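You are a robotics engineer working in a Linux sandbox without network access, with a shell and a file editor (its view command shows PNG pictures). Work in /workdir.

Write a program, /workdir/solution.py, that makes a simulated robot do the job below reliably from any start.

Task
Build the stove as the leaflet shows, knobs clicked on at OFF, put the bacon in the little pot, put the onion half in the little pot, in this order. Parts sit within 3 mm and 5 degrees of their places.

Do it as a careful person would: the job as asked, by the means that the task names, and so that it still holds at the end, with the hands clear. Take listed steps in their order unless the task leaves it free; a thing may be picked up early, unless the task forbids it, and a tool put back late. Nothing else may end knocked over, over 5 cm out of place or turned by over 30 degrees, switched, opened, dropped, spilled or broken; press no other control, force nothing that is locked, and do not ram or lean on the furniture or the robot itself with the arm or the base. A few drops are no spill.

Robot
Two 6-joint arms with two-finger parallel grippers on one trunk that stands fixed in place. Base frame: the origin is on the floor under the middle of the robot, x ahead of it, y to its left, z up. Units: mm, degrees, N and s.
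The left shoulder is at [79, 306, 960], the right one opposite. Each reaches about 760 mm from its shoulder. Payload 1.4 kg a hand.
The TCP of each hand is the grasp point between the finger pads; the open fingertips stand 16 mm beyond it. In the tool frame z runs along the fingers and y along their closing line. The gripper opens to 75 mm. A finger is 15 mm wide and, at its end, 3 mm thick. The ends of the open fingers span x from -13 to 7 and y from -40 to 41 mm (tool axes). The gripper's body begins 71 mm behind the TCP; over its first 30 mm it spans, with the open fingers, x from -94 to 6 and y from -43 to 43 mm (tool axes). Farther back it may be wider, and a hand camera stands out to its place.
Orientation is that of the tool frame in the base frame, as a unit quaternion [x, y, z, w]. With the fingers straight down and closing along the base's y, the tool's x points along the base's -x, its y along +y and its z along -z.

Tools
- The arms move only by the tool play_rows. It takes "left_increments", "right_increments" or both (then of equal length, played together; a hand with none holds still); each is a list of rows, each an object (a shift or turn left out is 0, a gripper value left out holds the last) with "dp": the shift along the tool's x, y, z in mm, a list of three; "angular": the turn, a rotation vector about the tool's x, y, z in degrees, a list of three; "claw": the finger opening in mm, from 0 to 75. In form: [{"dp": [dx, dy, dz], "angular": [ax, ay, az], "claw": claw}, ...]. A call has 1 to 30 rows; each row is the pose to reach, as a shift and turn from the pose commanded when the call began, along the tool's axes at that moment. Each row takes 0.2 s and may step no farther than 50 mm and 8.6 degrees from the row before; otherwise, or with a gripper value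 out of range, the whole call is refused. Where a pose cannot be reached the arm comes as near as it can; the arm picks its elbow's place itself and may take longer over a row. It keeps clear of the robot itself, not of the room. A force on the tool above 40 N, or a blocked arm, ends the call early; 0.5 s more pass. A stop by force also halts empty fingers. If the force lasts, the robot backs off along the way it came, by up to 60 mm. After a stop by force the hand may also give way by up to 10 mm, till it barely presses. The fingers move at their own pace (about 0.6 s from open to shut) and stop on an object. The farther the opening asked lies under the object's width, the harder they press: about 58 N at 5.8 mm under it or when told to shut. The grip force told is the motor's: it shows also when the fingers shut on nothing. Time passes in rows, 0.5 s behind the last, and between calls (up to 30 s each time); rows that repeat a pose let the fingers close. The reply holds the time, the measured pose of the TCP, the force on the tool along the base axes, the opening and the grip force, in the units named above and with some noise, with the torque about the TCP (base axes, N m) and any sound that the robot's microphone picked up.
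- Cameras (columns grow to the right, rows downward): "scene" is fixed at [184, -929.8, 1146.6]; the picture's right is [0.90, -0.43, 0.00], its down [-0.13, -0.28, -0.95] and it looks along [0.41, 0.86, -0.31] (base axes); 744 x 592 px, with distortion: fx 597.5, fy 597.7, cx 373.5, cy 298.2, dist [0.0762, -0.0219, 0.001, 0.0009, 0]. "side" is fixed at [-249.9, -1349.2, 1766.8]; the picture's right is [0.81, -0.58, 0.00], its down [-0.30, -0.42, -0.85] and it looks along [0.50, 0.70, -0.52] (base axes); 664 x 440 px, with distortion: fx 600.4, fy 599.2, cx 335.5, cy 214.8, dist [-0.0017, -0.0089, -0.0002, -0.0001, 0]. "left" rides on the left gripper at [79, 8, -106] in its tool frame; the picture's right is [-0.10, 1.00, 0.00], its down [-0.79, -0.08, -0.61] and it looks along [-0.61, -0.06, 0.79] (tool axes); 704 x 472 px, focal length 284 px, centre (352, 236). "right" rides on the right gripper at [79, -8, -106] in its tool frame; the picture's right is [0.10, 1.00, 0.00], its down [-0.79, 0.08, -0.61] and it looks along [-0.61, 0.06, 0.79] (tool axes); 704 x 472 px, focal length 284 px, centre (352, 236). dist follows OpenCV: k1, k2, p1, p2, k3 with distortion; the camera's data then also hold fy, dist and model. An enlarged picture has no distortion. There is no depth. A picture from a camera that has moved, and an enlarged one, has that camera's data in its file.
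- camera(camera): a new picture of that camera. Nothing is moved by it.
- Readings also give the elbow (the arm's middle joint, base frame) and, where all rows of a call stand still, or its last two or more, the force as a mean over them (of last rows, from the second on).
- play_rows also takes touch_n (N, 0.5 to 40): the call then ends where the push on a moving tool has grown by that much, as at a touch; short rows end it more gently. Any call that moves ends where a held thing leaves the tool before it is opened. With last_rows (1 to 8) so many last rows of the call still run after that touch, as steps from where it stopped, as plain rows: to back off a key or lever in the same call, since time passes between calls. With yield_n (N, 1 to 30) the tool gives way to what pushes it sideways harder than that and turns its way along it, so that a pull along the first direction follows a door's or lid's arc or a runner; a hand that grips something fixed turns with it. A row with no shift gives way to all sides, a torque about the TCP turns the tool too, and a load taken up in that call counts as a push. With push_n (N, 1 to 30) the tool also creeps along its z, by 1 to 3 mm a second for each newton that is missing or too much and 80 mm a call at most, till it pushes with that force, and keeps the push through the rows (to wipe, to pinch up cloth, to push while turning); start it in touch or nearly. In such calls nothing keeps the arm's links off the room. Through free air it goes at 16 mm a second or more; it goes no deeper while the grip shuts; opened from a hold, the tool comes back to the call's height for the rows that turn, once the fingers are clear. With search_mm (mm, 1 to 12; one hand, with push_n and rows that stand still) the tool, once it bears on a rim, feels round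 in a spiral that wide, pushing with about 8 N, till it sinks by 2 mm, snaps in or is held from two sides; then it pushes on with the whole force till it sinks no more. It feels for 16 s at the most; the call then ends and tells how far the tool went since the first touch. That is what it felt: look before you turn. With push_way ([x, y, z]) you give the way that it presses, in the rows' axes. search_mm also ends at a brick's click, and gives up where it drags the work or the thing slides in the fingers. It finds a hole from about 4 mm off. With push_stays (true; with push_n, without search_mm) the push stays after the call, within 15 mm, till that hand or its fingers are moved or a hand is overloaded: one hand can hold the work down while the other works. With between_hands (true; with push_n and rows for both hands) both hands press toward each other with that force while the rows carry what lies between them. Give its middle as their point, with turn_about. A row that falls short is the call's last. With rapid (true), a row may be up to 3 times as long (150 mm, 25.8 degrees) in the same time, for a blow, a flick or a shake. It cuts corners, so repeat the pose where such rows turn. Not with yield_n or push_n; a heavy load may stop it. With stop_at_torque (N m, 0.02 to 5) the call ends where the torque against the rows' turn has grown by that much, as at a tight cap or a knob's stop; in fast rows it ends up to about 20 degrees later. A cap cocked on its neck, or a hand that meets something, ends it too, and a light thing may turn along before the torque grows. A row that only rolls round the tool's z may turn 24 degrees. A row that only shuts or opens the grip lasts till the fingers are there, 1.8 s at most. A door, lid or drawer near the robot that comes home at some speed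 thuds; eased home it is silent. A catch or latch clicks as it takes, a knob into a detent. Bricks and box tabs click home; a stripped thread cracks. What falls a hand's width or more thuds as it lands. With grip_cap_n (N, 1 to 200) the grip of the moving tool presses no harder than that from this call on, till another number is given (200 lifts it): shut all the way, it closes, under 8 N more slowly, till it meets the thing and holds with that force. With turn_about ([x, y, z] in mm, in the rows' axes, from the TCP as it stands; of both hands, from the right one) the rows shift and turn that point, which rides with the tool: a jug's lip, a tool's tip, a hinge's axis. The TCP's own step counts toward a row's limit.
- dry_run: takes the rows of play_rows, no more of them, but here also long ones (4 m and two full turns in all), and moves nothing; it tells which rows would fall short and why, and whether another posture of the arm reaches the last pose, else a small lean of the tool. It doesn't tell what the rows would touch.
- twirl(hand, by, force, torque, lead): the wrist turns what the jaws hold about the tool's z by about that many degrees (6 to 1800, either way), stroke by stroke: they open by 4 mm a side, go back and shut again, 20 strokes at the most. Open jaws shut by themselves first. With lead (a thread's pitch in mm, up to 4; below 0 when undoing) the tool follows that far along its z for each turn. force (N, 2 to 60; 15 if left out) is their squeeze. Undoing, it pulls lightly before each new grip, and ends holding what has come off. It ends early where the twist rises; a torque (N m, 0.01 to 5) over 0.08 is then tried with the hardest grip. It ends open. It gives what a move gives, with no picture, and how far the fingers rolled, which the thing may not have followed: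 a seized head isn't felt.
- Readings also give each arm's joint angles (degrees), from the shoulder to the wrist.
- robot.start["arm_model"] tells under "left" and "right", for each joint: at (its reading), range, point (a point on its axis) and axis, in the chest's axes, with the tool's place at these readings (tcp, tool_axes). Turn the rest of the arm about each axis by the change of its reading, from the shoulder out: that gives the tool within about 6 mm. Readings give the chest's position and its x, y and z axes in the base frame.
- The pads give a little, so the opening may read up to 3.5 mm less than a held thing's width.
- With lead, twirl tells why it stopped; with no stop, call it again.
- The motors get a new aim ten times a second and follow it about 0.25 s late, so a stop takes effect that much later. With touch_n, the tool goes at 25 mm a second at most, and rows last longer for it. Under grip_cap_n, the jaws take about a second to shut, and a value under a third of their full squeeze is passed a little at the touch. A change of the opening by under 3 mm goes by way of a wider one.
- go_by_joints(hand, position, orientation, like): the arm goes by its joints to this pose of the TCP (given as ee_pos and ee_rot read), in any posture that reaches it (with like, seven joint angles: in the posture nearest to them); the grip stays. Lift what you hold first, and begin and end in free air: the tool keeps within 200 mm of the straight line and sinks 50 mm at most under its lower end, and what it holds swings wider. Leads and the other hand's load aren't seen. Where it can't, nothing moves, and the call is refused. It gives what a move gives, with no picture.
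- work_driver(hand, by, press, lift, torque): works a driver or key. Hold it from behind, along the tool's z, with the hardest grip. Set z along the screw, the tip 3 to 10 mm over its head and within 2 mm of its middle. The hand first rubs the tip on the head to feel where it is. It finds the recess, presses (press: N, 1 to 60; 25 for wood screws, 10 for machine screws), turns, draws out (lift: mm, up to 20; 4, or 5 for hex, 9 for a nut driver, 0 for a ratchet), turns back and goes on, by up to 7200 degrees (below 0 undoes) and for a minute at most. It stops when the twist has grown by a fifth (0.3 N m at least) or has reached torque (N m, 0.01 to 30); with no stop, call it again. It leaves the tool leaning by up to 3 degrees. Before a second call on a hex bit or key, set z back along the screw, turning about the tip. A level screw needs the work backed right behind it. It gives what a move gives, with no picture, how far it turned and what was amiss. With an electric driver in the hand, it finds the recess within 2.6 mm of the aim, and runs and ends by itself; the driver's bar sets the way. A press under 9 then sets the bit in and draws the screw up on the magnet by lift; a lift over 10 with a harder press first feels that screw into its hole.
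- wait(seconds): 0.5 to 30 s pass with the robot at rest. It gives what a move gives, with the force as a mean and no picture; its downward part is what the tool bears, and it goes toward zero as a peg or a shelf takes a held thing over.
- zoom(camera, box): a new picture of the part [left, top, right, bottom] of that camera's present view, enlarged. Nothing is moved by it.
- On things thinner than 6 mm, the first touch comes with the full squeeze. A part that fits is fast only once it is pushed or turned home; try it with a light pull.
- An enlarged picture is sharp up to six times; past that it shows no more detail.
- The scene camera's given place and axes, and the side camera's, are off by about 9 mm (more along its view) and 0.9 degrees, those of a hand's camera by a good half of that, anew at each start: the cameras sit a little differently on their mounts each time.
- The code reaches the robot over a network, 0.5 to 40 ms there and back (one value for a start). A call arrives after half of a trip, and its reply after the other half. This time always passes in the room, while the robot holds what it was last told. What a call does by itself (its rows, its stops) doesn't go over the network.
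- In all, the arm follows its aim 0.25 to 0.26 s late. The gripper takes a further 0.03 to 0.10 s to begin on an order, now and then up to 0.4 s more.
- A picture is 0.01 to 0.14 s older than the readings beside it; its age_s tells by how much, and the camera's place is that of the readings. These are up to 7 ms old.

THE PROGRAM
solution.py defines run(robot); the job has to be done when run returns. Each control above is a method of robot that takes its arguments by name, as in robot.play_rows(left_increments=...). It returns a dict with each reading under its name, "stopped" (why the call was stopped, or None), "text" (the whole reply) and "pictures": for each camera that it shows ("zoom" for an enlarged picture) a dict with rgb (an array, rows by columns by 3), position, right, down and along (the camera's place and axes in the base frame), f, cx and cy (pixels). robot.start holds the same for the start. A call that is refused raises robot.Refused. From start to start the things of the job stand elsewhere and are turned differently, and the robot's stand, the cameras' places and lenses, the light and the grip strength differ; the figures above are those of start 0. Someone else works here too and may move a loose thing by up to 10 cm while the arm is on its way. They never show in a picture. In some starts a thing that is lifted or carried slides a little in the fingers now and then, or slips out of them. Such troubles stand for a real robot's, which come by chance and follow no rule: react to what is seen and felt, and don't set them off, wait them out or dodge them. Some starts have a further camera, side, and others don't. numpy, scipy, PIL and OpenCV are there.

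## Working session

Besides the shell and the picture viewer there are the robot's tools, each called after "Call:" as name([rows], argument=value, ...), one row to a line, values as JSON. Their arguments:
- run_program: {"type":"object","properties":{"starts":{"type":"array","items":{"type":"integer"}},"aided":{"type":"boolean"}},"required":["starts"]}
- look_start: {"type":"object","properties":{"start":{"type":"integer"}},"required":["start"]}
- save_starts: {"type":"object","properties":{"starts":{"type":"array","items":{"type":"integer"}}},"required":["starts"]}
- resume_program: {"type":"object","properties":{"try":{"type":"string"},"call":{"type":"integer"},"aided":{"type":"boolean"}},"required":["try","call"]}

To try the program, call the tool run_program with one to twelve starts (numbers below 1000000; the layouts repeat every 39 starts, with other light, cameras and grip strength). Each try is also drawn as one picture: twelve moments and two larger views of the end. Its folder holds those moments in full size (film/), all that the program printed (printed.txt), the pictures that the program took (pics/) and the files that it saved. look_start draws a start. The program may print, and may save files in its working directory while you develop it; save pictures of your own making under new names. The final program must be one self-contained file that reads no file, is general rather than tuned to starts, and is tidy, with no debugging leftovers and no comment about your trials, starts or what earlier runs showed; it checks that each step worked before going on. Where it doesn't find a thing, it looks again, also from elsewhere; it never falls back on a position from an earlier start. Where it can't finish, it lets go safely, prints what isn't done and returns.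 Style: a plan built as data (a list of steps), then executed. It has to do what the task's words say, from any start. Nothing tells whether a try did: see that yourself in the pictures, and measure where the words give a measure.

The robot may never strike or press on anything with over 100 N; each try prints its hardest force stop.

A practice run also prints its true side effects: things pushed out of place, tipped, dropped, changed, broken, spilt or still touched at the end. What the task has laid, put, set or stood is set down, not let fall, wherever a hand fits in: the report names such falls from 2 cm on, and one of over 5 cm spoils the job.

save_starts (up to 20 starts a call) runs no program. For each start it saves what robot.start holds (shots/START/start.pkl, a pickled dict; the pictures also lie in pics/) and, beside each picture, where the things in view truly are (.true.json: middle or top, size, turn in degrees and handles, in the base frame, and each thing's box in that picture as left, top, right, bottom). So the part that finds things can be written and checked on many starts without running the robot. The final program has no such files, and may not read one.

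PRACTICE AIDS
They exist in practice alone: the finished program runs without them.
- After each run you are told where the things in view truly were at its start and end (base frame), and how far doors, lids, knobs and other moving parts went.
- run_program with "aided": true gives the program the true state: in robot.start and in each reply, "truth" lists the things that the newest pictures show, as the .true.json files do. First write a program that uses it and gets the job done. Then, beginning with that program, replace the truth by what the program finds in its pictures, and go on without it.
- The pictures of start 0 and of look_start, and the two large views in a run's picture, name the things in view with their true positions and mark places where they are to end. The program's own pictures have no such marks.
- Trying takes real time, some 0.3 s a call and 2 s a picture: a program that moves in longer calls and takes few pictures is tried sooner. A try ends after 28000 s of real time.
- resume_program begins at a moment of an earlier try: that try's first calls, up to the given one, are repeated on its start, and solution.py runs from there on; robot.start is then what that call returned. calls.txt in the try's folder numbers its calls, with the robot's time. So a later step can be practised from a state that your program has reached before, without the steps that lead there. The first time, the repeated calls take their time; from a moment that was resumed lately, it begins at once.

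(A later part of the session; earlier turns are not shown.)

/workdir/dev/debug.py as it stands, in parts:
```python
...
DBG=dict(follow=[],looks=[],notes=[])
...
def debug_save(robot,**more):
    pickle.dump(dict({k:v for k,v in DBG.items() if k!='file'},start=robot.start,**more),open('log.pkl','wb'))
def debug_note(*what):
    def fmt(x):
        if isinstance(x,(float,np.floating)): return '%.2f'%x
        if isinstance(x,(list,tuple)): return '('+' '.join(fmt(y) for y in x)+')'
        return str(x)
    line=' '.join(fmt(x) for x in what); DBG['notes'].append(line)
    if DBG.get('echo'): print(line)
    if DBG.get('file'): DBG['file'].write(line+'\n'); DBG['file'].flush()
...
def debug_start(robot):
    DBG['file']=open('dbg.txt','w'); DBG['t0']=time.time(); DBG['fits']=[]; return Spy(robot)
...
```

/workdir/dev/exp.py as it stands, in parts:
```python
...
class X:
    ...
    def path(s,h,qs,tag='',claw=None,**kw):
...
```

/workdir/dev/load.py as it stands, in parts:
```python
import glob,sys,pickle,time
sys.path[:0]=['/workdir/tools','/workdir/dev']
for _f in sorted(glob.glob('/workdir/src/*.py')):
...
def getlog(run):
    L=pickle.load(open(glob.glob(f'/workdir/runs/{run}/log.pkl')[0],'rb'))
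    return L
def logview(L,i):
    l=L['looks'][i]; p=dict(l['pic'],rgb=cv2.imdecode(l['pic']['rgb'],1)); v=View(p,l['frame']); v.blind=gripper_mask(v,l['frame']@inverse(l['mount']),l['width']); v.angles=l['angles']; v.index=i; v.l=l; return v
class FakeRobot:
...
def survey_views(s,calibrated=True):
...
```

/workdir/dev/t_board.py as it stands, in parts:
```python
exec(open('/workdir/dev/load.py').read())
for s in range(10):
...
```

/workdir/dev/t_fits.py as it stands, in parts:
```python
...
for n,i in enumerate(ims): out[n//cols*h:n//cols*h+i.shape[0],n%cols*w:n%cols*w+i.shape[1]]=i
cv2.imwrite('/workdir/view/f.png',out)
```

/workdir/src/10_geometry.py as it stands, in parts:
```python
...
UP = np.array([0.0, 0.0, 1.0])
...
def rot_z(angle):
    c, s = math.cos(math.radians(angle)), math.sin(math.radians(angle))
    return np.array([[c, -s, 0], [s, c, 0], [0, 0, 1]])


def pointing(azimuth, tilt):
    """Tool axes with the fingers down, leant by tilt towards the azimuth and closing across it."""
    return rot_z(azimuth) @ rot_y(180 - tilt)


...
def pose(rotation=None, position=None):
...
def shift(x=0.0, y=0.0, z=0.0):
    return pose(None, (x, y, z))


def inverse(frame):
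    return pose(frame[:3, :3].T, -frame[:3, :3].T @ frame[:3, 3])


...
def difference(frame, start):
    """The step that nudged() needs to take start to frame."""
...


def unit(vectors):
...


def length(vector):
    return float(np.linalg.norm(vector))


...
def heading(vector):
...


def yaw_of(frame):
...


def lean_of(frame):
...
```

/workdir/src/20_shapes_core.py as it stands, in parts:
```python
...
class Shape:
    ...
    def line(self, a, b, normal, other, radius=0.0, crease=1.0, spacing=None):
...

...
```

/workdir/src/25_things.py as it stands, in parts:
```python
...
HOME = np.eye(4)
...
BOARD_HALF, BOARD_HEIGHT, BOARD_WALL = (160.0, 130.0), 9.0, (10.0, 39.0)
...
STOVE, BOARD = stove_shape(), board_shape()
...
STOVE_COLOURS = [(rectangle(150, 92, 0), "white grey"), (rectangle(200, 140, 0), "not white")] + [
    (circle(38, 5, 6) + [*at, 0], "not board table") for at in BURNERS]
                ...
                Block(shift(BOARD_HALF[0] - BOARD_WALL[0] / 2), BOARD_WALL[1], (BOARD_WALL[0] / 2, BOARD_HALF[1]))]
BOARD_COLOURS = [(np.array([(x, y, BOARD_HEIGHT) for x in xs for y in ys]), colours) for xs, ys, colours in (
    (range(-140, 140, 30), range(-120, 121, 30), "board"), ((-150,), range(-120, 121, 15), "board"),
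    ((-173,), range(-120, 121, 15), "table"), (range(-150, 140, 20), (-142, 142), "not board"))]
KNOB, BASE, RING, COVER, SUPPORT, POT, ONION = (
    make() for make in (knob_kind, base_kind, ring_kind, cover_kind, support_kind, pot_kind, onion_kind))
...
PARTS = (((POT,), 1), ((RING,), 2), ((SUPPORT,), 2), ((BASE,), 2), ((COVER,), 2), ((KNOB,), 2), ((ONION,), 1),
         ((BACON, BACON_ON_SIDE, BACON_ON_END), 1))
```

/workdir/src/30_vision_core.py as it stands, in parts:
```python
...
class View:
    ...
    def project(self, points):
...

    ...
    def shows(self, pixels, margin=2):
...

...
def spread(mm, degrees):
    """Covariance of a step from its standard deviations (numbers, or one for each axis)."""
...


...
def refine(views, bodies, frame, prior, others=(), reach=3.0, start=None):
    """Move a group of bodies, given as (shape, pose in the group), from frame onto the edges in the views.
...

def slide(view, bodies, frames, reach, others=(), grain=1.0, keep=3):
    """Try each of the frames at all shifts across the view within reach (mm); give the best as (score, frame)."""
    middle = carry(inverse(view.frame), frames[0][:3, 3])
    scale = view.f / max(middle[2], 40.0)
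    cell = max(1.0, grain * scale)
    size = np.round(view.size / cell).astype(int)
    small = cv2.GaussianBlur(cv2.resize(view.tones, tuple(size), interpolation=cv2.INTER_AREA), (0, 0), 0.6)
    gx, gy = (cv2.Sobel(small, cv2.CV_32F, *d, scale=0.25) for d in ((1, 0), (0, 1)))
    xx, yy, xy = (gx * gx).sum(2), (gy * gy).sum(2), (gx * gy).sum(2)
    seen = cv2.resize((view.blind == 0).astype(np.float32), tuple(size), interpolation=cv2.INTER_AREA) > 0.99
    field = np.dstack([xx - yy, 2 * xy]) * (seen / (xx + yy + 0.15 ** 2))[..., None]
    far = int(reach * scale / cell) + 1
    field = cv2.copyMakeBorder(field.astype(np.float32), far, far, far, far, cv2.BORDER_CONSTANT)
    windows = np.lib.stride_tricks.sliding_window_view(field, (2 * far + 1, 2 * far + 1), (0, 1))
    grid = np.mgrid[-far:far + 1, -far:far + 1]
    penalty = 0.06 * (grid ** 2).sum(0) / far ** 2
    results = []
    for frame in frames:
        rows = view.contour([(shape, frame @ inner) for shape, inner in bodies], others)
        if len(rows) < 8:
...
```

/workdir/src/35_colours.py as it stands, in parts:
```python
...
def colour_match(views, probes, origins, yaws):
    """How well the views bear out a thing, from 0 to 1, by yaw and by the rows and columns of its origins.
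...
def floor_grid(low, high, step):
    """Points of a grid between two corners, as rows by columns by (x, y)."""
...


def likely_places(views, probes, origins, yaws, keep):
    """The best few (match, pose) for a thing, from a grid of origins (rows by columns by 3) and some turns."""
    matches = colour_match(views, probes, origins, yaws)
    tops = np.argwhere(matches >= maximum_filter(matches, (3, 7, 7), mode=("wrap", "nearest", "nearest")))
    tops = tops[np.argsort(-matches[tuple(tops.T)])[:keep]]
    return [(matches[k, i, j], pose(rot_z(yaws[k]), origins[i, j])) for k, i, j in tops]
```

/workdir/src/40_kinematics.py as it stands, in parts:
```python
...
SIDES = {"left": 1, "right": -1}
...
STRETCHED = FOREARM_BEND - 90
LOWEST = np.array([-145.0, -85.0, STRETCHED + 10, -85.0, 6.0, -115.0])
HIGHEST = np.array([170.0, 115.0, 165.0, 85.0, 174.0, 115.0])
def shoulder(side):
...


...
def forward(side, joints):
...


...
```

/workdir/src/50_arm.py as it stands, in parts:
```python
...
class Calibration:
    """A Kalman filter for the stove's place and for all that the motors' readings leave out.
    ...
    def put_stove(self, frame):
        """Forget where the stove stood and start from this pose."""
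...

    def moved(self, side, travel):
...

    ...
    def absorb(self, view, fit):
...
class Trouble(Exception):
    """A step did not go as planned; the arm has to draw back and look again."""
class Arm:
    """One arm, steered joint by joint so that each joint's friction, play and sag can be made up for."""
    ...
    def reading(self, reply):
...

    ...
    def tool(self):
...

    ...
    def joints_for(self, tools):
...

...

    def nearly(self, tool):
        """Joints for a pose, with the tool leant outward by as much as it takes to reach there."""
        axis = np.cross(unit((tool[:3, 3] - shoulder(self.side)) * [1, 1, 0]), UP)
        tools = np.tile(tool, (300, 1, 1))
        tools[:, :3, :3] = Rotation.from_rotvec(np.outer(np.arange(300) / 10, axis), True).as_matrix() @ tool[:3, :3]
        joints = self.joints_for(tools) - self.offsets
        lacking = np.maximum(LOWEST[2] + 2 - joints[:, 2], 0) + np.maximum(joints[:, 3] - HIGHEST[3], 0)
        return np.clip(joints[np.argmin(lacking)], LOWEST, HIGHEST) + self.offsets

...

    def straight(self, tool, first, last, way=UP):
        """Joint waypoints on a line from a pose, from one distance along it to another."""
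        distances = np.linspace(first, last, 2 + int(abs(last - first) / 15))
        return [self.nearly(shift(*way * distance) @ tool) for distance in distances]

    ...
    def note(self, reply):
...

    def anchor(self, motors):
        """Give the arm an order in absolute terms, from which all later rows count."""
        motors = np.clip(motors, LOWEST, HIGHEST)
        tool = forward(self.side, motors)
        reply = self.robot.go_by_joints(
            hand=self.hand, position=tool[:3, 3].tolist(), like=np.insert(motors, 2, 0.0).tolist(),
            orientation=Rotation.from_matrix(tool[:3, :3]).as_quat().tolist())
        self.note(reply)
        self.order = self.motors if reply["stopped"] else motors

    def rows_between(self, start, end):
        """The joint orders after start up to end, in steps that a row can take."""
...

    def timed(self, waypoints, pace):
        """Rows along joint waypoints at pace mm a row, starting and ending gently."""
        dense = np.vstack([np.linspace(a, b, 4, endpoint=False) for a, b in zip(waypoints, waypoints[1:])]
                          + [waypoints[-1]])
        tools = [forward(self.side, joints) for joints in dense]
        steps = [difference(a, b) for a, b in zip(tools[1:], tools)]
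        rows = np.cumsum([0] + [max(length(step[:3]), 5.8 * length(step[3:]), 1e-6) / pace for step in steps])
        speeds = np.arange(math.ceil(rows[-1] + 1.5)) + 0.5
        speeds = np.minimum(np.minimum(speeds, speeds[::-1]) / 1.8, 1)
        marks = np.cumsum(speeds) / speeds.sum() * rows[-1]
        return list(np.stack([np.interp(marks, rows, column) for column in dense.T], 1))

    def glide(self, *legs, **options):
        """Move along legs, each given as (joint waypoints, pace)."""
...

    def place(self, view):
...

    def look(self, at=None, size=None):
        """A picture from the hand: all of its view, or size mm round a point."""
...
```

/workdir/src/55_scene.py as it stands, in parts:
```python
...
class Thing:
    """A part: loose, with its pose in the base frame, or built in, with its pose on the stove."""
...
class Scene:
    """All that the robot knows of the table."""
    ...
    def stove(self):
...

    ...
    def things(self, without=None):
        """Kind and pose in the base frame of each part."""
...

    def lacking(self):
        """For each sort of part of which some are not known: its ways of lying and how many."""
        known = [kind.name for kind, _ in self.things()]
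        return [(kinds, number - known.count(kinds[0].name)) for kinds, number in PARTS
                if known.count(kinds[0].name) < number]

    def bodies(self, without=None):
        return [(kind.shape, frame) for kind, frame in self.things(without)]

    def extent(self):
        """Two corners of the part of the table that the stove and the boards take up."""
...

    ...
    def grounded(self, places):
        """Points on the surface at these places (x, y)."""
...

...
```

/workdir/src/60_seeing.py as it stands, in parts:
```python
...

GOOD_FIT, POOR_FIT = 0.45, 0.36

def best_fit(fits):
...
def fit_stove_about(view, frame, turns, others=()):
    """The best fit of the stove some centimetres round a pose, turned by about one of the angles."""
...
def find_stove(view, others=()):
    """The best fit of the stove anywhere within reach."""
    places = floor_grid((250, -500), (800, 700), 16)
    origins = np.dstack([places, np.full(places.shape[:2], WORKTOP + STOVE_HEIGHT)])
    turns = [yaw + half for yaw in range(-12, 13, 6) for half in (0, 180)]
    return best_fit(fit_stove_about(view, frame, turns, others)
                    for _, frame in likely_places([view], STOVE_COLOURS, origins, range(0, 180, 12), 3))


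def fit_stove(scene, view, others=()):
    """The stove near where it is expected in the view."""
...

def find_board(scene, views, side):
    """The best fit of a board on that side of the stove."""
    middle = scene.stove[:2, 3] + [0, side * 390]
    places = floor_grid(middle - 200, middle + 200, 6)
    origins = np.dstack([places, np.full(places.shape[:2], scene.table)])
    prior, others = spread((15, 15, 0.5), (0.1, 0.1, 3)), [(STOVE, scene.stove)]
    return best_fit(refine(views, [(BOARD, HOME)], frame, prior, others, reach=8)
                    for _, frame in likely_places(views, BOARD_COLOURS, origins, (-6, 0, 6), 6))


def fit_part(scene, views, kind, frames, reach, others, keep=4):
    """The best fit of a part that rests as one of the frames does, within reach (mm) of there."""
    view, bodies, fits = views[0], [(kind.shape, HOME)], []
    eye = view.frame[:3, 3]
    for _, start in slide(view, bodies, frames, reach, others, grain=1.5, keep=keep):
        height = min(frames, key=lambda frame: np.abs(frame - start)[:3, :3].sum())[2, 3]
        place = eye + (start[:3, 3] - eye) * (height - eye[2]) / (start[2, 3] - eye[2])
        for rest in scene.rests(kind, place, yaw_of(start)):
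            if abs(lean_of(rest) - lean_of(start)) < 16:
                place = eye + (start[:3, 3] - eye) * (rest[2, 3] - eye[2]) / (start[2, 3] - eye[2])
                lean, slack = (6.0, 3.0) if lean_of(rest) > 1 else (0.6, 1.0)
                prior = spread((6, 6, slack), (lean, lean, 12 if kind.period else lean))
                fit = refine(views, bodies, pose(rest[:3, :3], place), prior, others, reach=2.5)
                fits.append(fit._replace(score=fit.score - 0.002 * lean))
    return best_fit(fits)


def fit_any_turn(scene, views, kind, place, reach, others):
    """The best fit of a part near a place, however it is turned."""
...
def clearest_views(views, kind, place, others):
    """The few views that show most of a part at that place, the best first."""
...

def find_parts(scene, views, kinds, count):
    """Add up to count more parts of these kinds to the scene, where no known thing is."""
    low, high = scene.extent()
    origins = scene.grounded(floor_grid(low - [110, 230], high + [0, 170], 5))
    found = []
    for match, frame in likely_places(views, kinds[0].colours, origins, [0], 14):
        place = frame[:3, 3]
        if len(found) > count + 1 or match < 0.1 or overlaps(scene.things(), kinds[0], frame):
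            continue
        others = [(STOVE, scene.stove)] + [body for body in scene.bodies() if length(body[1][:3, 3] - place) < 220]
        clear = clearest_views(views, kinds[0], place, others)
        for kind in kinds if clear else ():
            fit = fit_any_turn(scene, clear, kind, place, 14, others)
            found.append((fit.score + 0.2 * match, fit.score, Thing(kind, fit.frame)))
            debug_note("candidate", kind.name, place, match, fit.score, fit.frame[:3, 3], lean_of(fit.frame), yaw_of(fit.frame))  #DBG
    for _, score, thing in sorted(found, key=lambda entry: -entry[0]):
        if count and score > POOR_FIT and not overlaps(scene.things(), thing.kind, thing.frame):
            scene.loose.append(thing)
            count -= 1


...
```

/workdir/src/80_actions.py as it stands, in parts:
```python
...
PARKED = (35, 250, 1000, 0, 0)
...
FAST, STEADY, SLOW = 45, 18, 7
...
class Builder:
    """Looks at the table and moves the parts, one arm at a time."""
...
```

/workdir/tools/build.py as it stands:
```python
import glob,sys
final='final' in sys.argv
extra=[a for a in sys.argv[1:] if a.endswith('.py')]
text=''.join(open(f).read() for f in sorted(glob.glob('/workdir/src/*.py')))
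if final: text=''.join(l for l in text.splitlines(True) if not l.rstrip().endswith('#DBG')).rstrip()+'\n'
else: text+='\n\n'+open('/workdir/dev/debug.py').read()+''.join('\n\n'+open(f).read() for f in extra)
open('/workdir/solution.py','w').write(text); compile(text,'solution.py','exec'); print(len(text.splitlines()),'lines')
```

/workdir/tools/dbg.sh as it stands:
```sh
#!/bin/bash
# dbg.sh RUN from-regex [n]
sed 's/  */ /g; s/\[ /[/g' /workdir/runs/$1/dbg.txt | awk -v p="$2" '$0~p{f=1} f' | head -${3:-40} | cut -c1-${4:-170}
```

```bash
cd /workdir && cat dev/x_probe.py; cat runs/020_start0/printed.txt | head -30; tools/dbg.sh 017_start2 "" 40 200
```

```text
def run(robot):
    robot=debug_start(robot)
    b=Builder(robot); arm=b.arms[0]; T=[]; P=[]; W=[]
    for a in b.arms: a.anchor(a.stance(*PARKED))
    def go(q,pace=FAST,rest=2):
        arm.glide(([np.array(q,float)],pace),rest=rest)
    go([35,32,52,84,90,0]); time.sleep(3); arm.look(); T.append('ref')
    go([35,6,94,84,90,0]); go([21,52,28.6,84,90,0])
    for dt in (0,.3,.5,2): time.sleep(dt); P.append(robot.camera(camera='scene')['pictures']['scene']['rgb'])
    go([35,6,94,84,90,0]); go([21,52,28.6,84,90,0],rest=0)
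    for k in range(5): W.append(robot.wait(seconds=.5)['text'])
    # transients right after moves with no rest
    for a,bb,pace in (([21,44,45,84,90,0],[21,34,65,74,90,0],18),([21,34,65,74,90,0],[21,44,45,84,90,0],18),([21,24,85,64,90,0],[21,44,45,84,90,0],45),([21,44,45,84,90,0],[21,50,33,84,90,0],18),([21,50,33,84,90,0],[21,44,45,84,90,0],18),([21,44,45,84,90,0],[21,52,28,84,90,0],4),([21,52,28,84,90,0],[21,44,45,84,90,0],4),([21,10,110,45,90,0],[21,34,65,74,90,0],45)):
        go(a); time.sleep(3); go(bb,pace,rest=0); arm.look(); T.append((a[2],bb[2],pace,len(DBG['follow'][-1]['path']))); time.sleep(2.5); arm.look(); T.append('later')
    debug_save(robot,T=T,P=P,W=W)
 stove 0.71 719.30 [4.03 -4.42 1.19 -0.27 -0.48 0.13]
 stove 0.71 715.80 [-0.34 -0.8 0.39 0.03 -0.14 0.05]
 stove 0.74 696.80 [-0.63 -0.52 0.65 -0.35 -0.01 -0.11]
 stove 0.75 484.90 [-0.8 -0.22 -0.18 0.03 0.25 0.02]
 stove 0.63 277.20 [-1.2 2.16 0.71 -1.55 1.09 -0.51]
 stove 0.73 409.00 [-3.98 0.56 1. 0.06 0.57 0.12]
 stove 0.69 518.10 [0.32 1.03 0.16 0.17 -0.47 -0.03]
 stove 0.75 666.90 [38. -2.33 -12.59 -1.56 -0.14 2.42]
 stove 0.72 656.00 [0.53 1.66 0.56 0.05 0.04 -0. ]
 stove 0.79 726.40 [0.71 1.59 1.12 0.18 0.23 0.17]
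 stove 0.92 84.60 [-1.68 2.9 -5.54 -0.17 0.06 0.17]
 stove 0.00 0 [-395.4 -181.4 -799.28 -0. -0. -94.28]
 stove 0.78 622.40 [2.03 -1.39 -0.23 -0.09 -0.17 -0.15]
 stove 0.74 132.90 [1.49 1.21 -2.78 -0.36 -0.23 0.19]
candidate little pot [467.41 -174.68 747.45] 0.36 0.26 [459.28 -169.5 753.94] 2.58 90.90
candidate brass ring [487.41 410.32 757.12] 0.86 0.50 [484.14 408.38 759.17] 0.44 -0.00
candidate brass ring [212.41 160.32 747.45] 0.85 0.68 [215.05 162.6 749.05] 0.16 0.00
candidate brass ring [627.41 -319.68 754.22] 0.45 0.23 [633.51 -308.2 753.81] 1.13 0.00
candidate brass ring [692.41 -254.68 754.22] 0.35 0.19 [697.9 -249.51 754.03] 0.18 0.00
candidate pan support [252.41 550.32 757.12] 0.70 0.61 [250.97 552.98 757.92] 0.07 5.79
candidate pan support [437.41 555.32 757.12] 0.64 0.52 [436.28 558.37 759.08] 0.35 46.71
candidate pan support [172.41 -139.68 747.45] 0.24 0.09 [171.16 -131.46 745.85] 1.34 56.38
candidate pan support [347.41 615.32 757.12] 0.23 0.14 [343.15 622.51 760.76] 0.80 69.02
candidate alloy base [257.41 410.32 757.12] 0.86 0.57 [256.93 409.57 757.41] 0.29 0.00
candidate alloy base [347.41 410.32 757.12] 0.80 0.57 [349.13 412.44 757.88] 0.44 0.00
candidate alloy base [142.41 530.32 747.45] 0.50 0.10 [137.15 534.57 747.16] 0.39 0.00
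candidate alloy base [162.41 -379.68 747.45] 0.45 0.10 [158.71 -379.49 745.75] 0.33 0.00
candidate black cover [447.41 -39.68 747.45] 0.83 0.74 [446.21 -39.15 755. ] 0.16 0.00
candidate black cover [222.41 -194.68 747.45] 0.83 0.48 [222.45 -192.77 750.13] 0.71 -0.00
candidate black cover [362.41 125.32 799.45] 0.45 0.16 [363.32 123.36 797.61] 0.13 0.00
candidate black cover [432.41 635.32 747.45] 0.44 0.28 [421.96 628.91 752.96] 25.40 2.06
candidate knob [327.41 -124.68 747.45] 0.84 0.44 [328.47 -119.37 755.55] 1.33 -96.28
candidate knob [217.41 -114.68 747.45] 0.83 0.26 [220.63 -111.18 748.94] 0.35 78.13
candidate knob [252.41 -309.68 747.45] 0.72 0.23 [258.12 -315.23 746.87] 0.71 -21.35
candidate knob [447.41 495.32 757.12] 0.49 0.14 [448.33 487.35 756.93] 0.19 100.11
candidate onion half [337.41 -264.68 747.45] 0.76 0.45 [338.86 -257.3 754.68] 0.10 -0.00
candidate onion half [162.41 -49.68 747.45] 0.50 0.12 [157.32 -61.06 747.92] 0.06 -0.00
candidate onion half [592.41 -69.68 747.45] 0.49 0.17 [586.53 -63.86 746.93] 0.20 0.00
candidate bacon [217.41 -114.68 747.45] 0.90 0.24 [217.22 -111.57 745.97] 0.76 144.79
candidate bacon [217.41 -114.68 747.45] 0.90 0.25 [218.71 -109.11 751.25] 0.96 123.88
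```

```bash
cd /workdir && cat > dev/t_show.py <<'E'
"""t_show.py run idx... : plain views in a grid"""
exec(open('/workdir/dev/load.py').read())
L=getlog(sys.argv[1]); ims=[]
for a in sys.argv[2:]:
    v=logview(L,int(a)); im=cv2.resize(v.rgb[...,::-1],(704,472)); cv2.putText(im,a,(4,20),0,.7,(0,0,255),2); ims.append(im)
if len(ims)%2: ims.append(ims[0]*0)
cv2.imwrite('/workdir/view/f.png',np.vstack([np.hstack(ims[k:k+2]) for k in range(0,len(ims),2)]))
E
export OMP_NUM_THREADS=1 OPENBLAS_NUM_THREADS=1; python dev/t_show.py 017_start2 7 8 9 10; cat dev/t_board.py; cat tools/lay.py
```

```text
exec(open('/workdir/dev/load.py').read())
for s in range(10):
    cal,arms,V=survey_views(s); scene=Scene(cal)
    for side in (1,-1):
        middle = scene.stove[:2, 3] + [0, side * 390]
        places = floor_grid(middle - 200, middle + 200, 6)
        origins = np.dstack([places, np.full(places.shape[:2], scene.table)])
        c=likely_places(V, BOARD_COLOURS, origins, (-6, 0, 6), 4)
        print(s,side,[('%.3f'%m,(f[:2,3]-scene.stove[:2,3]).round().tolist()) for m,f in c])
import json,glob,sys
def things(s):
    T={}
    for f in glob.glob(f'/workdir/shots/{s}/pics/*.true.json'):
        for t in json.load(open(f))['things']:
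            if 'centre' in t: T[(t['name'],tuple(t['centre']))]=t
    return [t for k,t in sorted(T.items())]
if __name__=='__main__':
  sh={'alloy ring base':'A','bacon':'bac','black flame cover':'C','brass flame ring':'R','little pot':'pot','onion half':'oni','pan support':'P','stove knob':'K','table stove':'STOVE'}
  for s in range(int(sys.argv[1]),int(sys.argv[2])):
    print(s,' '.join(f"{sh[t['name']]}({t['centre'][0]:.0f},{t['centre'][1]:.0f},{t['centre'][2]:.0f}{'|y%d'%t['yaw'] if t['name'] in('table stove','little pot') else ''}{'|T%d'%t['tilt'] if t['tilt'] else ''})" for t in things(s) if t['name'] in sh))
```

View /workdir/view/f.png

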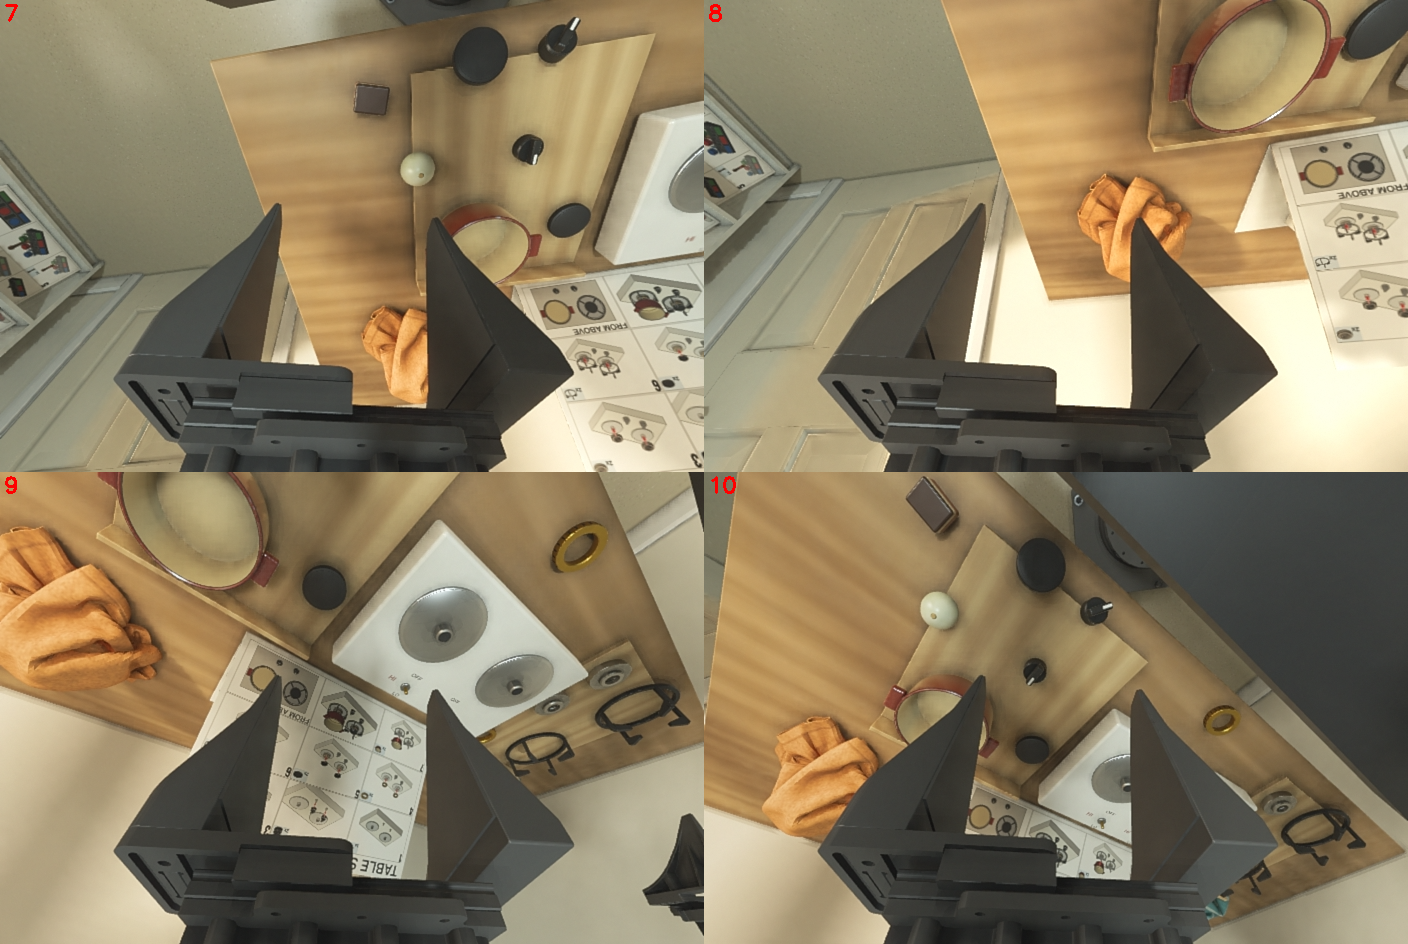

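```bash
cd /workdir && python - <<'E'
import re
p='src/30_vision_core.py'; s=open(p).read()
old=s[s.index("    small = cv2.GaussianBlur(cv2.resize(view.tones"):s.index("    far = int(reach * scale")]
new='''    seen = cv2.resize((view.blind == 0).astype(np.float32), tuple(size), interpolation=cv2.INTER_AREA) > 0.99
    field = edge_field(cv2.resize(view.tones, tuple(size), interpolation=cv2.INTER_AREA)) * seen[..., None]
'''
s=s.replace(old,new)
s=s.replace("def slide(view,",'''def edge_field(tones):
    """For each pixel, a vector at twice the angle of the edge there; it is 1 long at a clear edge."""
    gx, gy = (cv2.Sobel(cv2.GaussianBlur(tones, (0, 0), 0.6), cv2.CV_32F, *d, scale=0.25) for d in ((1, 0), (0, 1)))
    xx, yy, xy = (gx * gx).sum(2), (gy * gy).sum(2), (gx * gy).sum(2)
    return np.dstack([xx - yy, 2 * xy]) / (xx + yy + 0.15 ** 2)[..., None]


def slide(view,''')
open(p,'w').write(s)

p='src/35_colours.py'; s=open(p).read()
old=s[s.index("def likely_places"):]
new='''def outline_match(views, outline, origins, yaws):
    """How well the views bear out a level outline, given by its corners, in the same form as colour_match."""
    step = origins[1, 0, 0] - origins[0, 0, 0]
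    size = int(np.abs(outline[:, :2]).max() / step * 1.2)
    corner = origins[0, 0, :2] - size * step
    grid = floor_grid(corner, origins[-1, -1, :2] + (size + 0.5) * step, step)
    grid = np.dstack([grid, np.full(grid.shape[:2], origins[0, 0, 2] + outline[0, 2])])
    sums = np.zeros((*grid.shape[:2], 3), np.float32)
    for view in views:
        pixels = view.project(grid)
        seen = cv2.erode(np.uint8(view.shows(pixels)), np.ones((5, 5)))
        field = edge_field(cv2.remap(cv2.GaussianBlur(view.tones, (0, 0), 1), np.float32(pixels), None, cv2.INTER_LINEAR))
        nearness = np.minimum((350 / np.linalg.norm(grid - view.frame[:3, 3], axis=2)) ** 3, 1)
        sums += np.dstack([field, np.ones_like(seen)]) * (seen * nearness)[..., None]
    field = cv2.GaussianBlur(sums[..., :2] / (sums[..., 2:] + 0.3), (0, 0), 0.7)
    matches = []
    for yaw in yaws:
        pattern, corners = np.zeros((2 * size + 1, 2 * size + 1, 2), np.float32), outline @ rot_z(yaw).T
        for ends in zip(corners, np.roll(corners, 1, 0)):
            angle = -2 * math.radians(heading(ends[1] - ends[0]))
            cv2.line(pattern, *(np.round(np.array(ends)[:, 1::-1] / step).astype(int) + size),
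                     (math.cos(angle), math.sin(angle)))
        matches.append(cv2.matchTemplate(field, pattern, cv2.TM_CCORR) / (pattern ** 2).sum())
    return np.array(matches)


def likely_places(matches, origins, yaws, keep):
    """The best few (match, pose) for a thing, from its matches on a grid of origins."""
    tops = np.argwhere(matches >= maximum_filter(matches, (3, 7, 7), mode=("wrap", "nearest", "nearest")))
    tops = tops[np.argsort(-matches[tuple(tops.T)])[:keep]]
    return [(matches[k, i, j], pose(rot_z(yaws[k]), origins[i, j])) for k, i, j in tops]
'''
s=s.replace(old,new); open(p,'w').write(s)

p='src/60_seeing.py'; s=open(p).read()
s=s.replace('''    return best_fit(fit_stove_about(view, frame, turns, others)
                    for _, frame in likely_places([view], STOVE_COLOURS, origins, range(0, 180, 12), 3))''','''    yaws = range(0, 180, 12)
    likely = likely_places(colour_match([view], STOVE_COLOURS, origins, yaws), origins, yaws, 3)
    return best_fit(fit_stove_about(view, frame, turns, others) for _, frame in likely)''')
s=s.replace("likely_places(views, kinds[0].colours, origins, [0], 14)","likely_places(colour_match(views, kinds[0].colours, origins, [0]), origins, [0], 14)")
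open(p,'w').write(s)
E
cat >> dev/load.py <<'E'
def replay_survey(run,n=14):
    """calibrate on the first n looks of a log; gives scene, views"""
    L=getlog(run); cal=Calibration(); arms={h:Arm(FakeRobot(L['start']),h,cal) for h in SIDES}; V=[]
    for i,l in enumerate(L['looks'][:n]):
        v=logview(L,i); v.arm=arms[l['h']]; v.arm.place(v); V.append(v)
    sc=Scene(cal); found=[(find_stove(v),v) for v in V[:4]]
    fit,v=max(found,key=lambda p:(p[0].score-.3)*p[0].count); cal.put_stove(fit.frame); cal.absorb(v,fit)
    for i in (4,5,6,0,1,2,3,11,12,13,7,8,9,10):
        v=V[i]; cal.moved(v.arm.side,math.inf); v.arm.place(v); f=fit_stove(sc,v)
        if f.score>.5: cal.absorb(v,f)
    for s in (1,-1): cal.moved(s,math.inf)
    for v in V: v.arm.place(v)
    return sc,V
E
cat > dev/t_board.py <<'E'
exec(open('/workdir/dev/load.py').read())
for run in sys.argv[1:]:
    if run.isdigit(): cal,arms,V=survey_views(int(run)); scene=Scene(cal)
    else: scene,V=replay_survey(run)
    for side in (1,-1):
        middle = scene.stove[:2, 3] + [0, side * 390]
        places = floor_grid(middle - 200, middle + 200, 4)
        origins = np.dstack([places, np.full(places.shape[:2], scene.table)])
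        yaws=range(-8,9,2); t=time.time()
        outline=np.array([(x*160,y*130,9.) for x,y in ((1,1),(-1,1),(-1,-1),(1,-1))])
        c=likely_places(outline_match(V,outline,origins,yaws),origins,yaws,3); t=time.time()-t
        prior, others = spread((15, 15, 0.5), (0.1, 0.1, 3)), [(STOVE, scene.stove)]
        F=[refine(V, [(BOARD, HOME)], f, prior, others, reach=8) for m,f in c]
        print(run,side,'%.1fs'%t,' '.join('%.2f/%.2f %s %.0f;'%(m,g.score,(g.frame[:2,3]-scene.stove[:2,3]).round().astype(int).tolist(),yaw_of(g.frame)) for (m,f),g in zip(c,F)))
E
export OMP_NUM_THREADS=1 OPENBLAS_NUM_THREADS=1; (python dev/t_board.py 017_start2 017_start0 017_start4 017_start9 017_start12 017_start13 > /tmp/a.txt 2>&1 &) ; python dev/t_board.py 0 1 2 3 4 5 6 7 8 9; sleep 20; cat /tmp/a.txt
```

```text
0 1 0.1s 0.38/0.50 [-31, 315] -0; 0.31/0.35 [-77, 315] 0; 0.28/0.37 [-32, 298] -0;
0 -1 0.1s 0.28/0.17 [-85, -534] 3; 0.27/0.43 [-31, -316] 0; 0.24/0.31 [-31, -288] 0;
1 1 0.1s 0.35/0.31 [-82, 315] -0; 0.33/0.45 [-34, 315] -0; 0.25/0.23 [-81, 537] -0;
1 -1 0.1s 0.36/0.44 [-34, -315] 0; 0.27/0.25 [-81, -315] -0; 0.25/0.44 [-34, -315] 0;
2 1 0.1s 0.32/0.50 [-27, 316] 2; 0.25/0.33 [-69, 315] 2; 0.21/0.24 [-69, 299] 1;
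2 -1 0.1s 0.35/0.51 [-8, -314] 2; 0.31/0.28 [-39, -315] 2; 0.27/0.19 [-43, -529] 2;
3 1 0.1s 0.29/0.50 [-25, 321] 1; 0.26/0.31 [-66, 321] 0; 0.18/0.24 [-66, 438] -0;
3 -1 0.1s 0.37/0.44 [-20, -316] 0; 0.34/0.37 [-65, -316] 0; 0.23/0.19 [-68, -536] -0;
4 1 0.1s 0.31/0.32 [-83, 337] 0; 0.28/0.47 [-40, 337] 0; 0.25/0.24 [3, 336] -0;
4 -1 0.1s 0.34/0.43 [-36, -315] -0; 0.25/0.33 [-81, -315] -0; 0.24/0.22 [-1, -315] -0;
5 1 0.1s 0.36/0.53 [-36, 315] 0; 0.29/0.40 [-83, 314] 0; 0.19/0.40 [-83, 314] 0;
5 -1 0.1s 0.40/0.41 [-29, -328] -0; 0.33/0.31 [-79, -328] -0; 0.30/0.41 [-29, -328] -0;
6 1 0.1s 0.31/0.59 [-33, 315] -0; 0.28/0.21 [-82, 534] 2; 0.23/0.27 [-37, 277] 3;
6 -1 0.1s 0.43/0.46 [-37, -315] -0; 0.35/0.32 [-82, -315] -0; 0.32/0.24 [-5, -316] -1;
7 1 0.1s 0.32/0.53 [-36, 314] 0; 0.26/0.38 [-83, 314] 0; 0.25/0.24 [-84, 437] 0;
7 -1 0.1s 0.43/0.45 [-32, -315] 1; 0.33/0.35 [-79, -316] 0; 0.31/0.24 [8, -315] 0;
8 1 0.1s 0.36/0.55 [-3, 271] 1; 0.30/0.39 [-52, 270] 1; 0.26/0.40 [-2, 235] 1;
8 -1 0.1s 0.42/0.51 [7, -360] 1; 0.41/0.31 [36, -359] 1; 0.35/0.38 [-38, -360] 1;
9 1 0.1s 0.36/0.56 [-35, 315] -0; 0.28/0.33 [-81, 314] 0; 0.26/0.27 [-79, 527] -0;
9 -1 0.1s 0.44/0.57 [-13, -325] 1; 0.32/0.33 [-80, -326] 1; 0.27/0.25 [-178, -327] 1;
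017_start2 1 0.1s 0.39/0.47 [-25, 317] 1; 0.30/0.32 [-68, 314] 1; 0.21/0.22 [-72, 449] 1;
017_start2 -1 0.1s 0.34/0.43 [-10, -314] 1; 0.28/0.30 [-55, -315] 1; 0.27/0.22 [-49, -528] 1;
017_start0 1 0.1s 0.25/0.17 [-33, 310] 2; 0.19/0.19 [-71, 315] -1; 0.16/0.14 [-69, 556] -0;
017_start0 -1 0.1s 0.20/0.21 [-32, -315] -1; 0.17/0.15 [-85, -530] -1; 0.17/0.15 [-32, -287] 0;
017_start4 1 0.1s 0.31/0.40 [-41, 337] 0; 0.29/0.33 [-80, 337] 0; 0.23/0.24 [-6, 338] 1;
017_start4 -1 0.1s 0.30/0.41 [-36, -315] -0; 0.23/0.20 [-82, -534] -0; 0.22/0.32 [-35, -288] -0;
017_start9 1 0.1s 0.38/0.56 [-34, 315] -0; 0.28/0.34 [-76, 315] -0; 0.24/0.34 [-81, 526] 0;
017_start9 -1 0.1s 0.45/0.53 [-14, -324] 1; 0.32/0.32 [-83, -325] 0; 0.24/0.27 [-169, -325] 0;
017_start12 1 0.1s 0.36/0.54 [-35, 315] 0; 0.25/0.32 [-75, 315] 0; 0.20/0.28 [-80, 526] 0;
017_start12 -1 0.1s 0.32/0.48 [-34, -315] 0; 0.25/0.16 [-78, -535] -1; 0.24/0.25 [-73, -315] -0;
017_start13 1 0.1s 0.32/0.27 [-63, 526] -0; 0.29/0.49 [-18, 311] -0; 0.28/0.49 [-18, 311] -0;
017_start13 -1 0.1s 0.31/0.51 [-21, -319] -0; 0.23/0.51 [-21, -319] -0; 0.23/0.37 [-21, -292] 0;
```

```bash
cd /workdir && python - <<'E'
def sub(p,*pairs):
    s=open(p).read()
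    for a,b in pairs:
        if isinstance(a,tuple):
            i=s.index(a[0]); j=s.index(a[1],i) if a[1] else len(s); s=s[:i]+b+s[j:]
        else:
            assert s.count(a)==1,(p,a,s.count(a)); s=s.replace(a,b)
    open(p,'w').write(s)
open('/workdir/tools/ed.py','w').write('''def sub(p,*pairs):
    p='/workdir/src/'+p; s=open(p).read()
    for a,b in pairs:
        if isinstance(a,tuple):
            i=s.index(a[0]); j=s.index(a[1],i) if a[1] else len(s); s=s[:i]+b+s[j:]
        else:
            assert s.count(a)==1,(p,a,s.count(a)); s=s.replace(a,b)
    open(p,'w').write(s)
''')
E
python - <<'E'
import sys; sys.path.insert(0,'/workdir/tools')
from ed import sub
sub('25_things.py',(("BOARD_COLOURS = ","KNOB, BASE, RING"),"BOARD_OUTLINE = np.array([(1, 1, 1), (-1, 1, 1), (-1, -1, 1), (1, -1, 1)]) * (*BOARD_HALF, BOARD_HEIGHT)\n"))
sub('60_seeing.py',
 ("GOOD_FIT, POOR_FIT = 0.45, 0.36","SURE_FIT, GOOD_FIT, POOR_FIT = 0.55, 0.45, 0.36"),
 (("def find_board","def fit_part"),'''def find_board(scene, views, side):
    """The best fit of a board on that side of the stove."""
    middle, yaws = scene.stove[:2, 3] + [0, side * 390], range(-8, 9, 2)
    places = floor_grid(middle - 200, middle + 200, 4)
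    origins = np.dstack([places, np.full(places.shape[:2], scene.table)])
    prior, others = spread((15, 15, 0.5), (0.1, 0.1, 3)), [(STOVE, scene.stove)]
    return best_fit(refine(views, [(BOARD, HOME)], frame, prior, others, reach=8)
                    for _, frame in likely_places(outline_match(views, BOARD_OUTLINE, origins, yaws), origins, yaws, 8))


'''),
 (("def find_parts",None),'''def identify(scene, views, kinds, place, reach):
    """The best (score, part) near a place for a part that lies in one of these ways."""
    others = [(STOVE, scene.stove)] + [body for body in scene.bodies() if length(body[1][:3, 3] - place) < 220]
    clear = clearest_views(views, kinds[0], place, others)
    fits = [(fit_any_turn(scene, clear, kind, place, reach, others) if clear else best_fit([]), kind) for kind in kinds]
    fit, kind = max(fits, key=lambda pair: pair[0].score)
    return fit.score, Thing(kind, fit.frame if fit.score else pose(None, place))


def find_parts(scene, views, kinds, count):
    """What may be parts of these kinds, where no known thing is, as (colour match, score, part); the best first."""
    low, high = scene.extent()
    origins = scene.grounded(floor_grid(low - [110, 230], high + [0, 170], 5))
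    found = []
    for match, frame in likely_places(colour_match(views, kinds[0].colours, origins, [0]), origins, [0], 16):
        if len(found) < count + 3 and match > 0.1 and not scene.taken(kinds[0], frame):
            found.append((match, *identify(scene, views, kinds, frame[:3, 3], 14)))
            debug_note("candidate", found[-1][2].kind.name, frame[:3, 3], match, found[-1][1], found[-1][2].frame[:3, 3], lean_of(found[-1][2].frame), yaw_of(found[-1][2].frame))  #DBG
    return sorted(found, key=lambda entry: -0.4 * entry[0] - entry[1])


'''))
sub('55_scene.py',
 (("    def lacking(self)","    def bodies"),'''    def lacking(self, name=None):
        """How many parts, or how many of that name, are not known."""
        known = [kind.name for kind, _ in self.things()]
        return sum(number - known.count(kinds[0].name) for kinds, number in PARTS if name in (None, kinds[0].name))

    def taken(self, kind, frame):
        """Whether a known part is in the way of one that would lie there."""
        return any(length((place - frame)[:2, 3]) < 0.82 * (other.radius + kind.radius) for other, place in self.things())

'''))
sub('50_arm.py',
 (("    def nearly(self","    def straight"),'''    def nearly(self, tool, pivot=None, least_bend=12):
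        """Joints for a pose, with the tool leant outward, about itself or a pivot, by as much as it takes to reach."""
        about = shift(*tool[:3, 3] if pivot is None else pivot)
        axis = np.cross(unit((about[:3, 3] - shoulder(self.side)) * [1, 1, 0]), UP)
        leans = np.tile(HOME, (350, 1, 1))
        leans[:, :3, :3] = Rotation.from_rotvec(np.outer(np.arange(350) / 10, axis), True).as_matrix()
        joints = self.joints_for(about @ leans @ inverse(about) @ tool) - self.offsets
        lacking = np.maximum(STRETCHED + least_bend - joints[:, 2], 0) + np.maximum(joints[:, 3] - HIGHEST[3], 0)
        return np.clip(joints[np.argmin(lacking)], LOWEST, HIGHEST) + self.offsets

    def stance(self, azimuth, distance, height, tilt, twist, pivot=None):
        """Joints for an easy pose given from the shoulder, with angles counted away from the other arm."""
        place = shoulder(self.side) * [1, 1, 0] + rot_z(self.side * azimuth) @ [distance, 0, height]
        return self.nearly(pose(pointing(self.side * (azimuth + twist), tilt), place), pivot, 36)

'''),
 (("    def timed(self","        speeds = np.arange"),'''    def timed(self, waypoints, pace):
        """Rows along joint waypoints at pace mm a row, starting and ending gently.

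        The nearer the elbow is to its stretch, the slower it has to turn, or it swings past its reading.
        """
        dense = np.vstack([np.linspace(a, b, 2 + int(np.abs(b - a).max() / 3), endpoint=False)
                           for a, b in zip(waypoints, waypoints[1:])] + [waypoints[-1]])
        tools = [forward(self.side, joints) for joints in dense]
        steps = np.array([difference(a, b) for a, b in zip(tools[1:], tools)])
        steps = np.maximum(np.linalg.norm(steps[:, :3], axis=1), 5.8 * np.linalg.norm(steps[:, 3:], axis=1))
        for_elbow = np.abs(np.diff(300 / np.maximum(dense[:, 2] - STRETCHED, 8)))
        rows = np.r_[0, np.cumsum(np.maximum(steps / pace, for_elbow) + 1e-6)]
'''),
 (("        reply = self.robot.go_by_joints(","        self.note(reply)\n        self.order = self.motors if reply[\"stopped\"] else motors"),'''        try:
            reply = self.robot.go_by_joints(
                hand=self.hand, position=tool[:3, 3].tolist(), like=np.insert(motors, 2, 0.0).tolist(),
                orientation=Rotation.from_matrix(tool[:3, :3]).as_quat().tolist())
        except self.robot.Refused as refusal:
            raise Trouble(f"the {self.hand} arm cannot move: {refusal}") from refusal
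'''))
E
cat dev/x_probe.py >/dev/null; cat > dev/x_probe.py <<'E'
def run(robot):
    robot=debug_start(robot)
    b=Builder(robot); arm=b.arms[0]; T=[]
    for a in b.arms: a.anchor(a.stance(*PARKED))
    def go(q,pace=FAST,rest=1):
        arm.glide(([np.array(q,float)],pace),rest=rest)
    go([35,32,52,84,90,0]); time.sleep(3); arm.look(); T.append('ref')
    for a,bb,pace in (([21,24,85,64,90,0],[21,44,45,84,90,0],45),([35,6,94,84,90,0],[21,52,28.6,84,90,0],45),([21,52,28,84,90,0],[21,50,33,84,90,0],18),([21,50,33,84,90,0],[21,44,45,84,90,0],45),([21,44,45,84,90,0],[21,47,38,84,90,0],45),([21,10,110,45,90,0],[21,39,55,80,90,0],45)):
        go(a); time.sleep(3); go(bb,pace,rest=0); arm.look(); T.append((a[2],bb[2],pace,len(DBG['follow'][-1]['path']))); time.sleep(2.5); arm.look(); T.append('later')
    debug_save(robot,T=T)
E
python tools/build.py dev/x_probe.py
```

```text
1911 lines
```

Call:
run_program(starts=[0], aided=true)

```text
start 0: the program ran to its end; ended at 68 s after 28 calls; force stops 0; side effects: none; picture: runs/021_start0/film.png
truly, at the start (base frame, mm): table stove middle [632.0, 75.0, 775.0], turned -88.0 degrees; alloy ring base middle [485.0, 305.0, 758.0], turned -90.0 degrees; brass flame ring middle [456.0, 82.0, 746.0], turned -32.0 degrees; black flame cover middle [498.0, -145.0, 756.0], turned 89.0 degrees; pan support middle [478.0, 448.0, 774.0], turned -69.0 degrees; alloy ring base middle [466.0, 210.0, 749.0], turned 96.0 degrees; brass flame ring middle [465.0, -63.0, 746.0], turned 143.0 degrees; black flame cover middle [605.0, -153.0, 756.0], turned 65.0 degrees; pan support middle [670.0, 448.0, 774.0], turned -45.0 degrees; little pot middle [693.0, -379.0, 776.0], turned 139.0 degrees; stove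 knob middle [449.0, -246.0, 762.0], turned 13.0 degrees; stove knob middle [525.0, -262.0, 762.0], turned 9.0 degrees; bacon middle [417.0, -318.0, 758.0], turned 14.0 degrees; little pot top [693.0, -375.0, 752.0], turned -41.0 degrees; onion half middle [541.0, -363.0, 763.0], turned -166.0 degrees; stove grate board middle [600.0, 390.0, 759.0], turned -90.0 degrees
truly, at the end (base frame, mm): table stove middle [632.0, 75.0, 775.0], turned -88.0 degrees; alloy ring base middle [485.0, 305.0, 758.0], turned -90.0 degrees; brass flame ring middle [456.0, 82.0, 746.0], turned -32.0 degrees; black flame cover middle [498.0, -145.0, 756.0], turned 89.0 degrees; pan support middle [478.0, 448.0, 774.0], turned -69.0 degrees; alloy ring base middle [466.0, 210.0, 749.0], turned 96.0 degrees; brass flame ring middle [465.0, -63.0, 746.0], turned 143.0 degrees; black flame cover middle [605.0, -153.0, 756.0], turned 65.0 degrees; pan support middle [670.0, 448.0, 774.0], turned -45.0 degrees; little pot middle [693.0, -379.0, 776.0], turned 139.0 degrees; stove knob middle [449.0, -246.0, 762.0], turned 13.0 degrees; stove knob middle [525.0, -262.0, 762.0], turned 9.0 degrees; bacon middle [417.0, -318.0, 758.0], turned 14.0 degrees; little pot top [693.0, -375.0, 752.0], turned -41.0 degrees; onion half middle [541.0, -363.0, 763.0], turned -166.0 degrees; stove grate board middle [600.0, 390.0, 759.0], turned -90.0 degrees
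```

```bash
cd /workdir && cat > dev/t_trans.py <<'E'
exec(open('/workdir/dev/load.py').read())
L=getlog(sys.argv[1]); T=L['T']
cal=Calibration(); arm=Arm(FakeRobot(L['start']),'left',cal)
V=[logview(L,i) for i in range(len(T))]
for v in V: v.arm=arm; arm.place(v)
S0=find_stove(V[0]).frame
for i in range(1,len(T),2):
    fs=[fit_stove_about(V[j],S0,range(-4,5,4)) for j in (i,i+1)]
    print(T[i],'%.2f %.2f'%(fs[0].score,fs[1].score),difference(fs[0].frame,fs[1].frame),V[i].angles-V[i+1].angles)
E
export OMP_NUM_THREADS=1 OPENBLAS_NUM_THREADS=1; python dev/t_trans.py 021_start0
```

```text
(85, 45, 45, 7) 0.76 0.76 [-0.2   0.28 -0.45  0.03  0.06 -0.03] [ 0.    0.   -0.02 -0.09  0.    0.  ]
(94, 28.6, 45, 19) 0.79 0.79 [-5.9   2.9  -6.27  0.35  0.8   0.02] [ 0.   -0.07 -0.04  0.   -0.    0.  ]
(28, 33, 18, 7) 0.79 0.78 [0.12 0.27 0.   0.02 0.02 0.03] [ 0.    0.04  0.02 -0.    0.    0.  ]
(33, 45, 45, 8) 0.78 0.78 [-0.25  0.01 -0.22 -0.02  0.05 -0.02] [ 0.    0.04  0.   -0.06 -0.02 -0.04]
(45, 38, 45, 5) 0.77 0.77 [ 0.13 -0.11  0.11 -0.02 -0.02 -0.01] [ 0.   -0.01  0.02  0.02  0.    0.  ]
(110, 55, 45, 6) 0.76 0.77 [-0.48  0.13  0.1   0.02  0.06 -0.  ] [ 0.    0.   -0.05 -0.16 -0.02  0.  ]
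```

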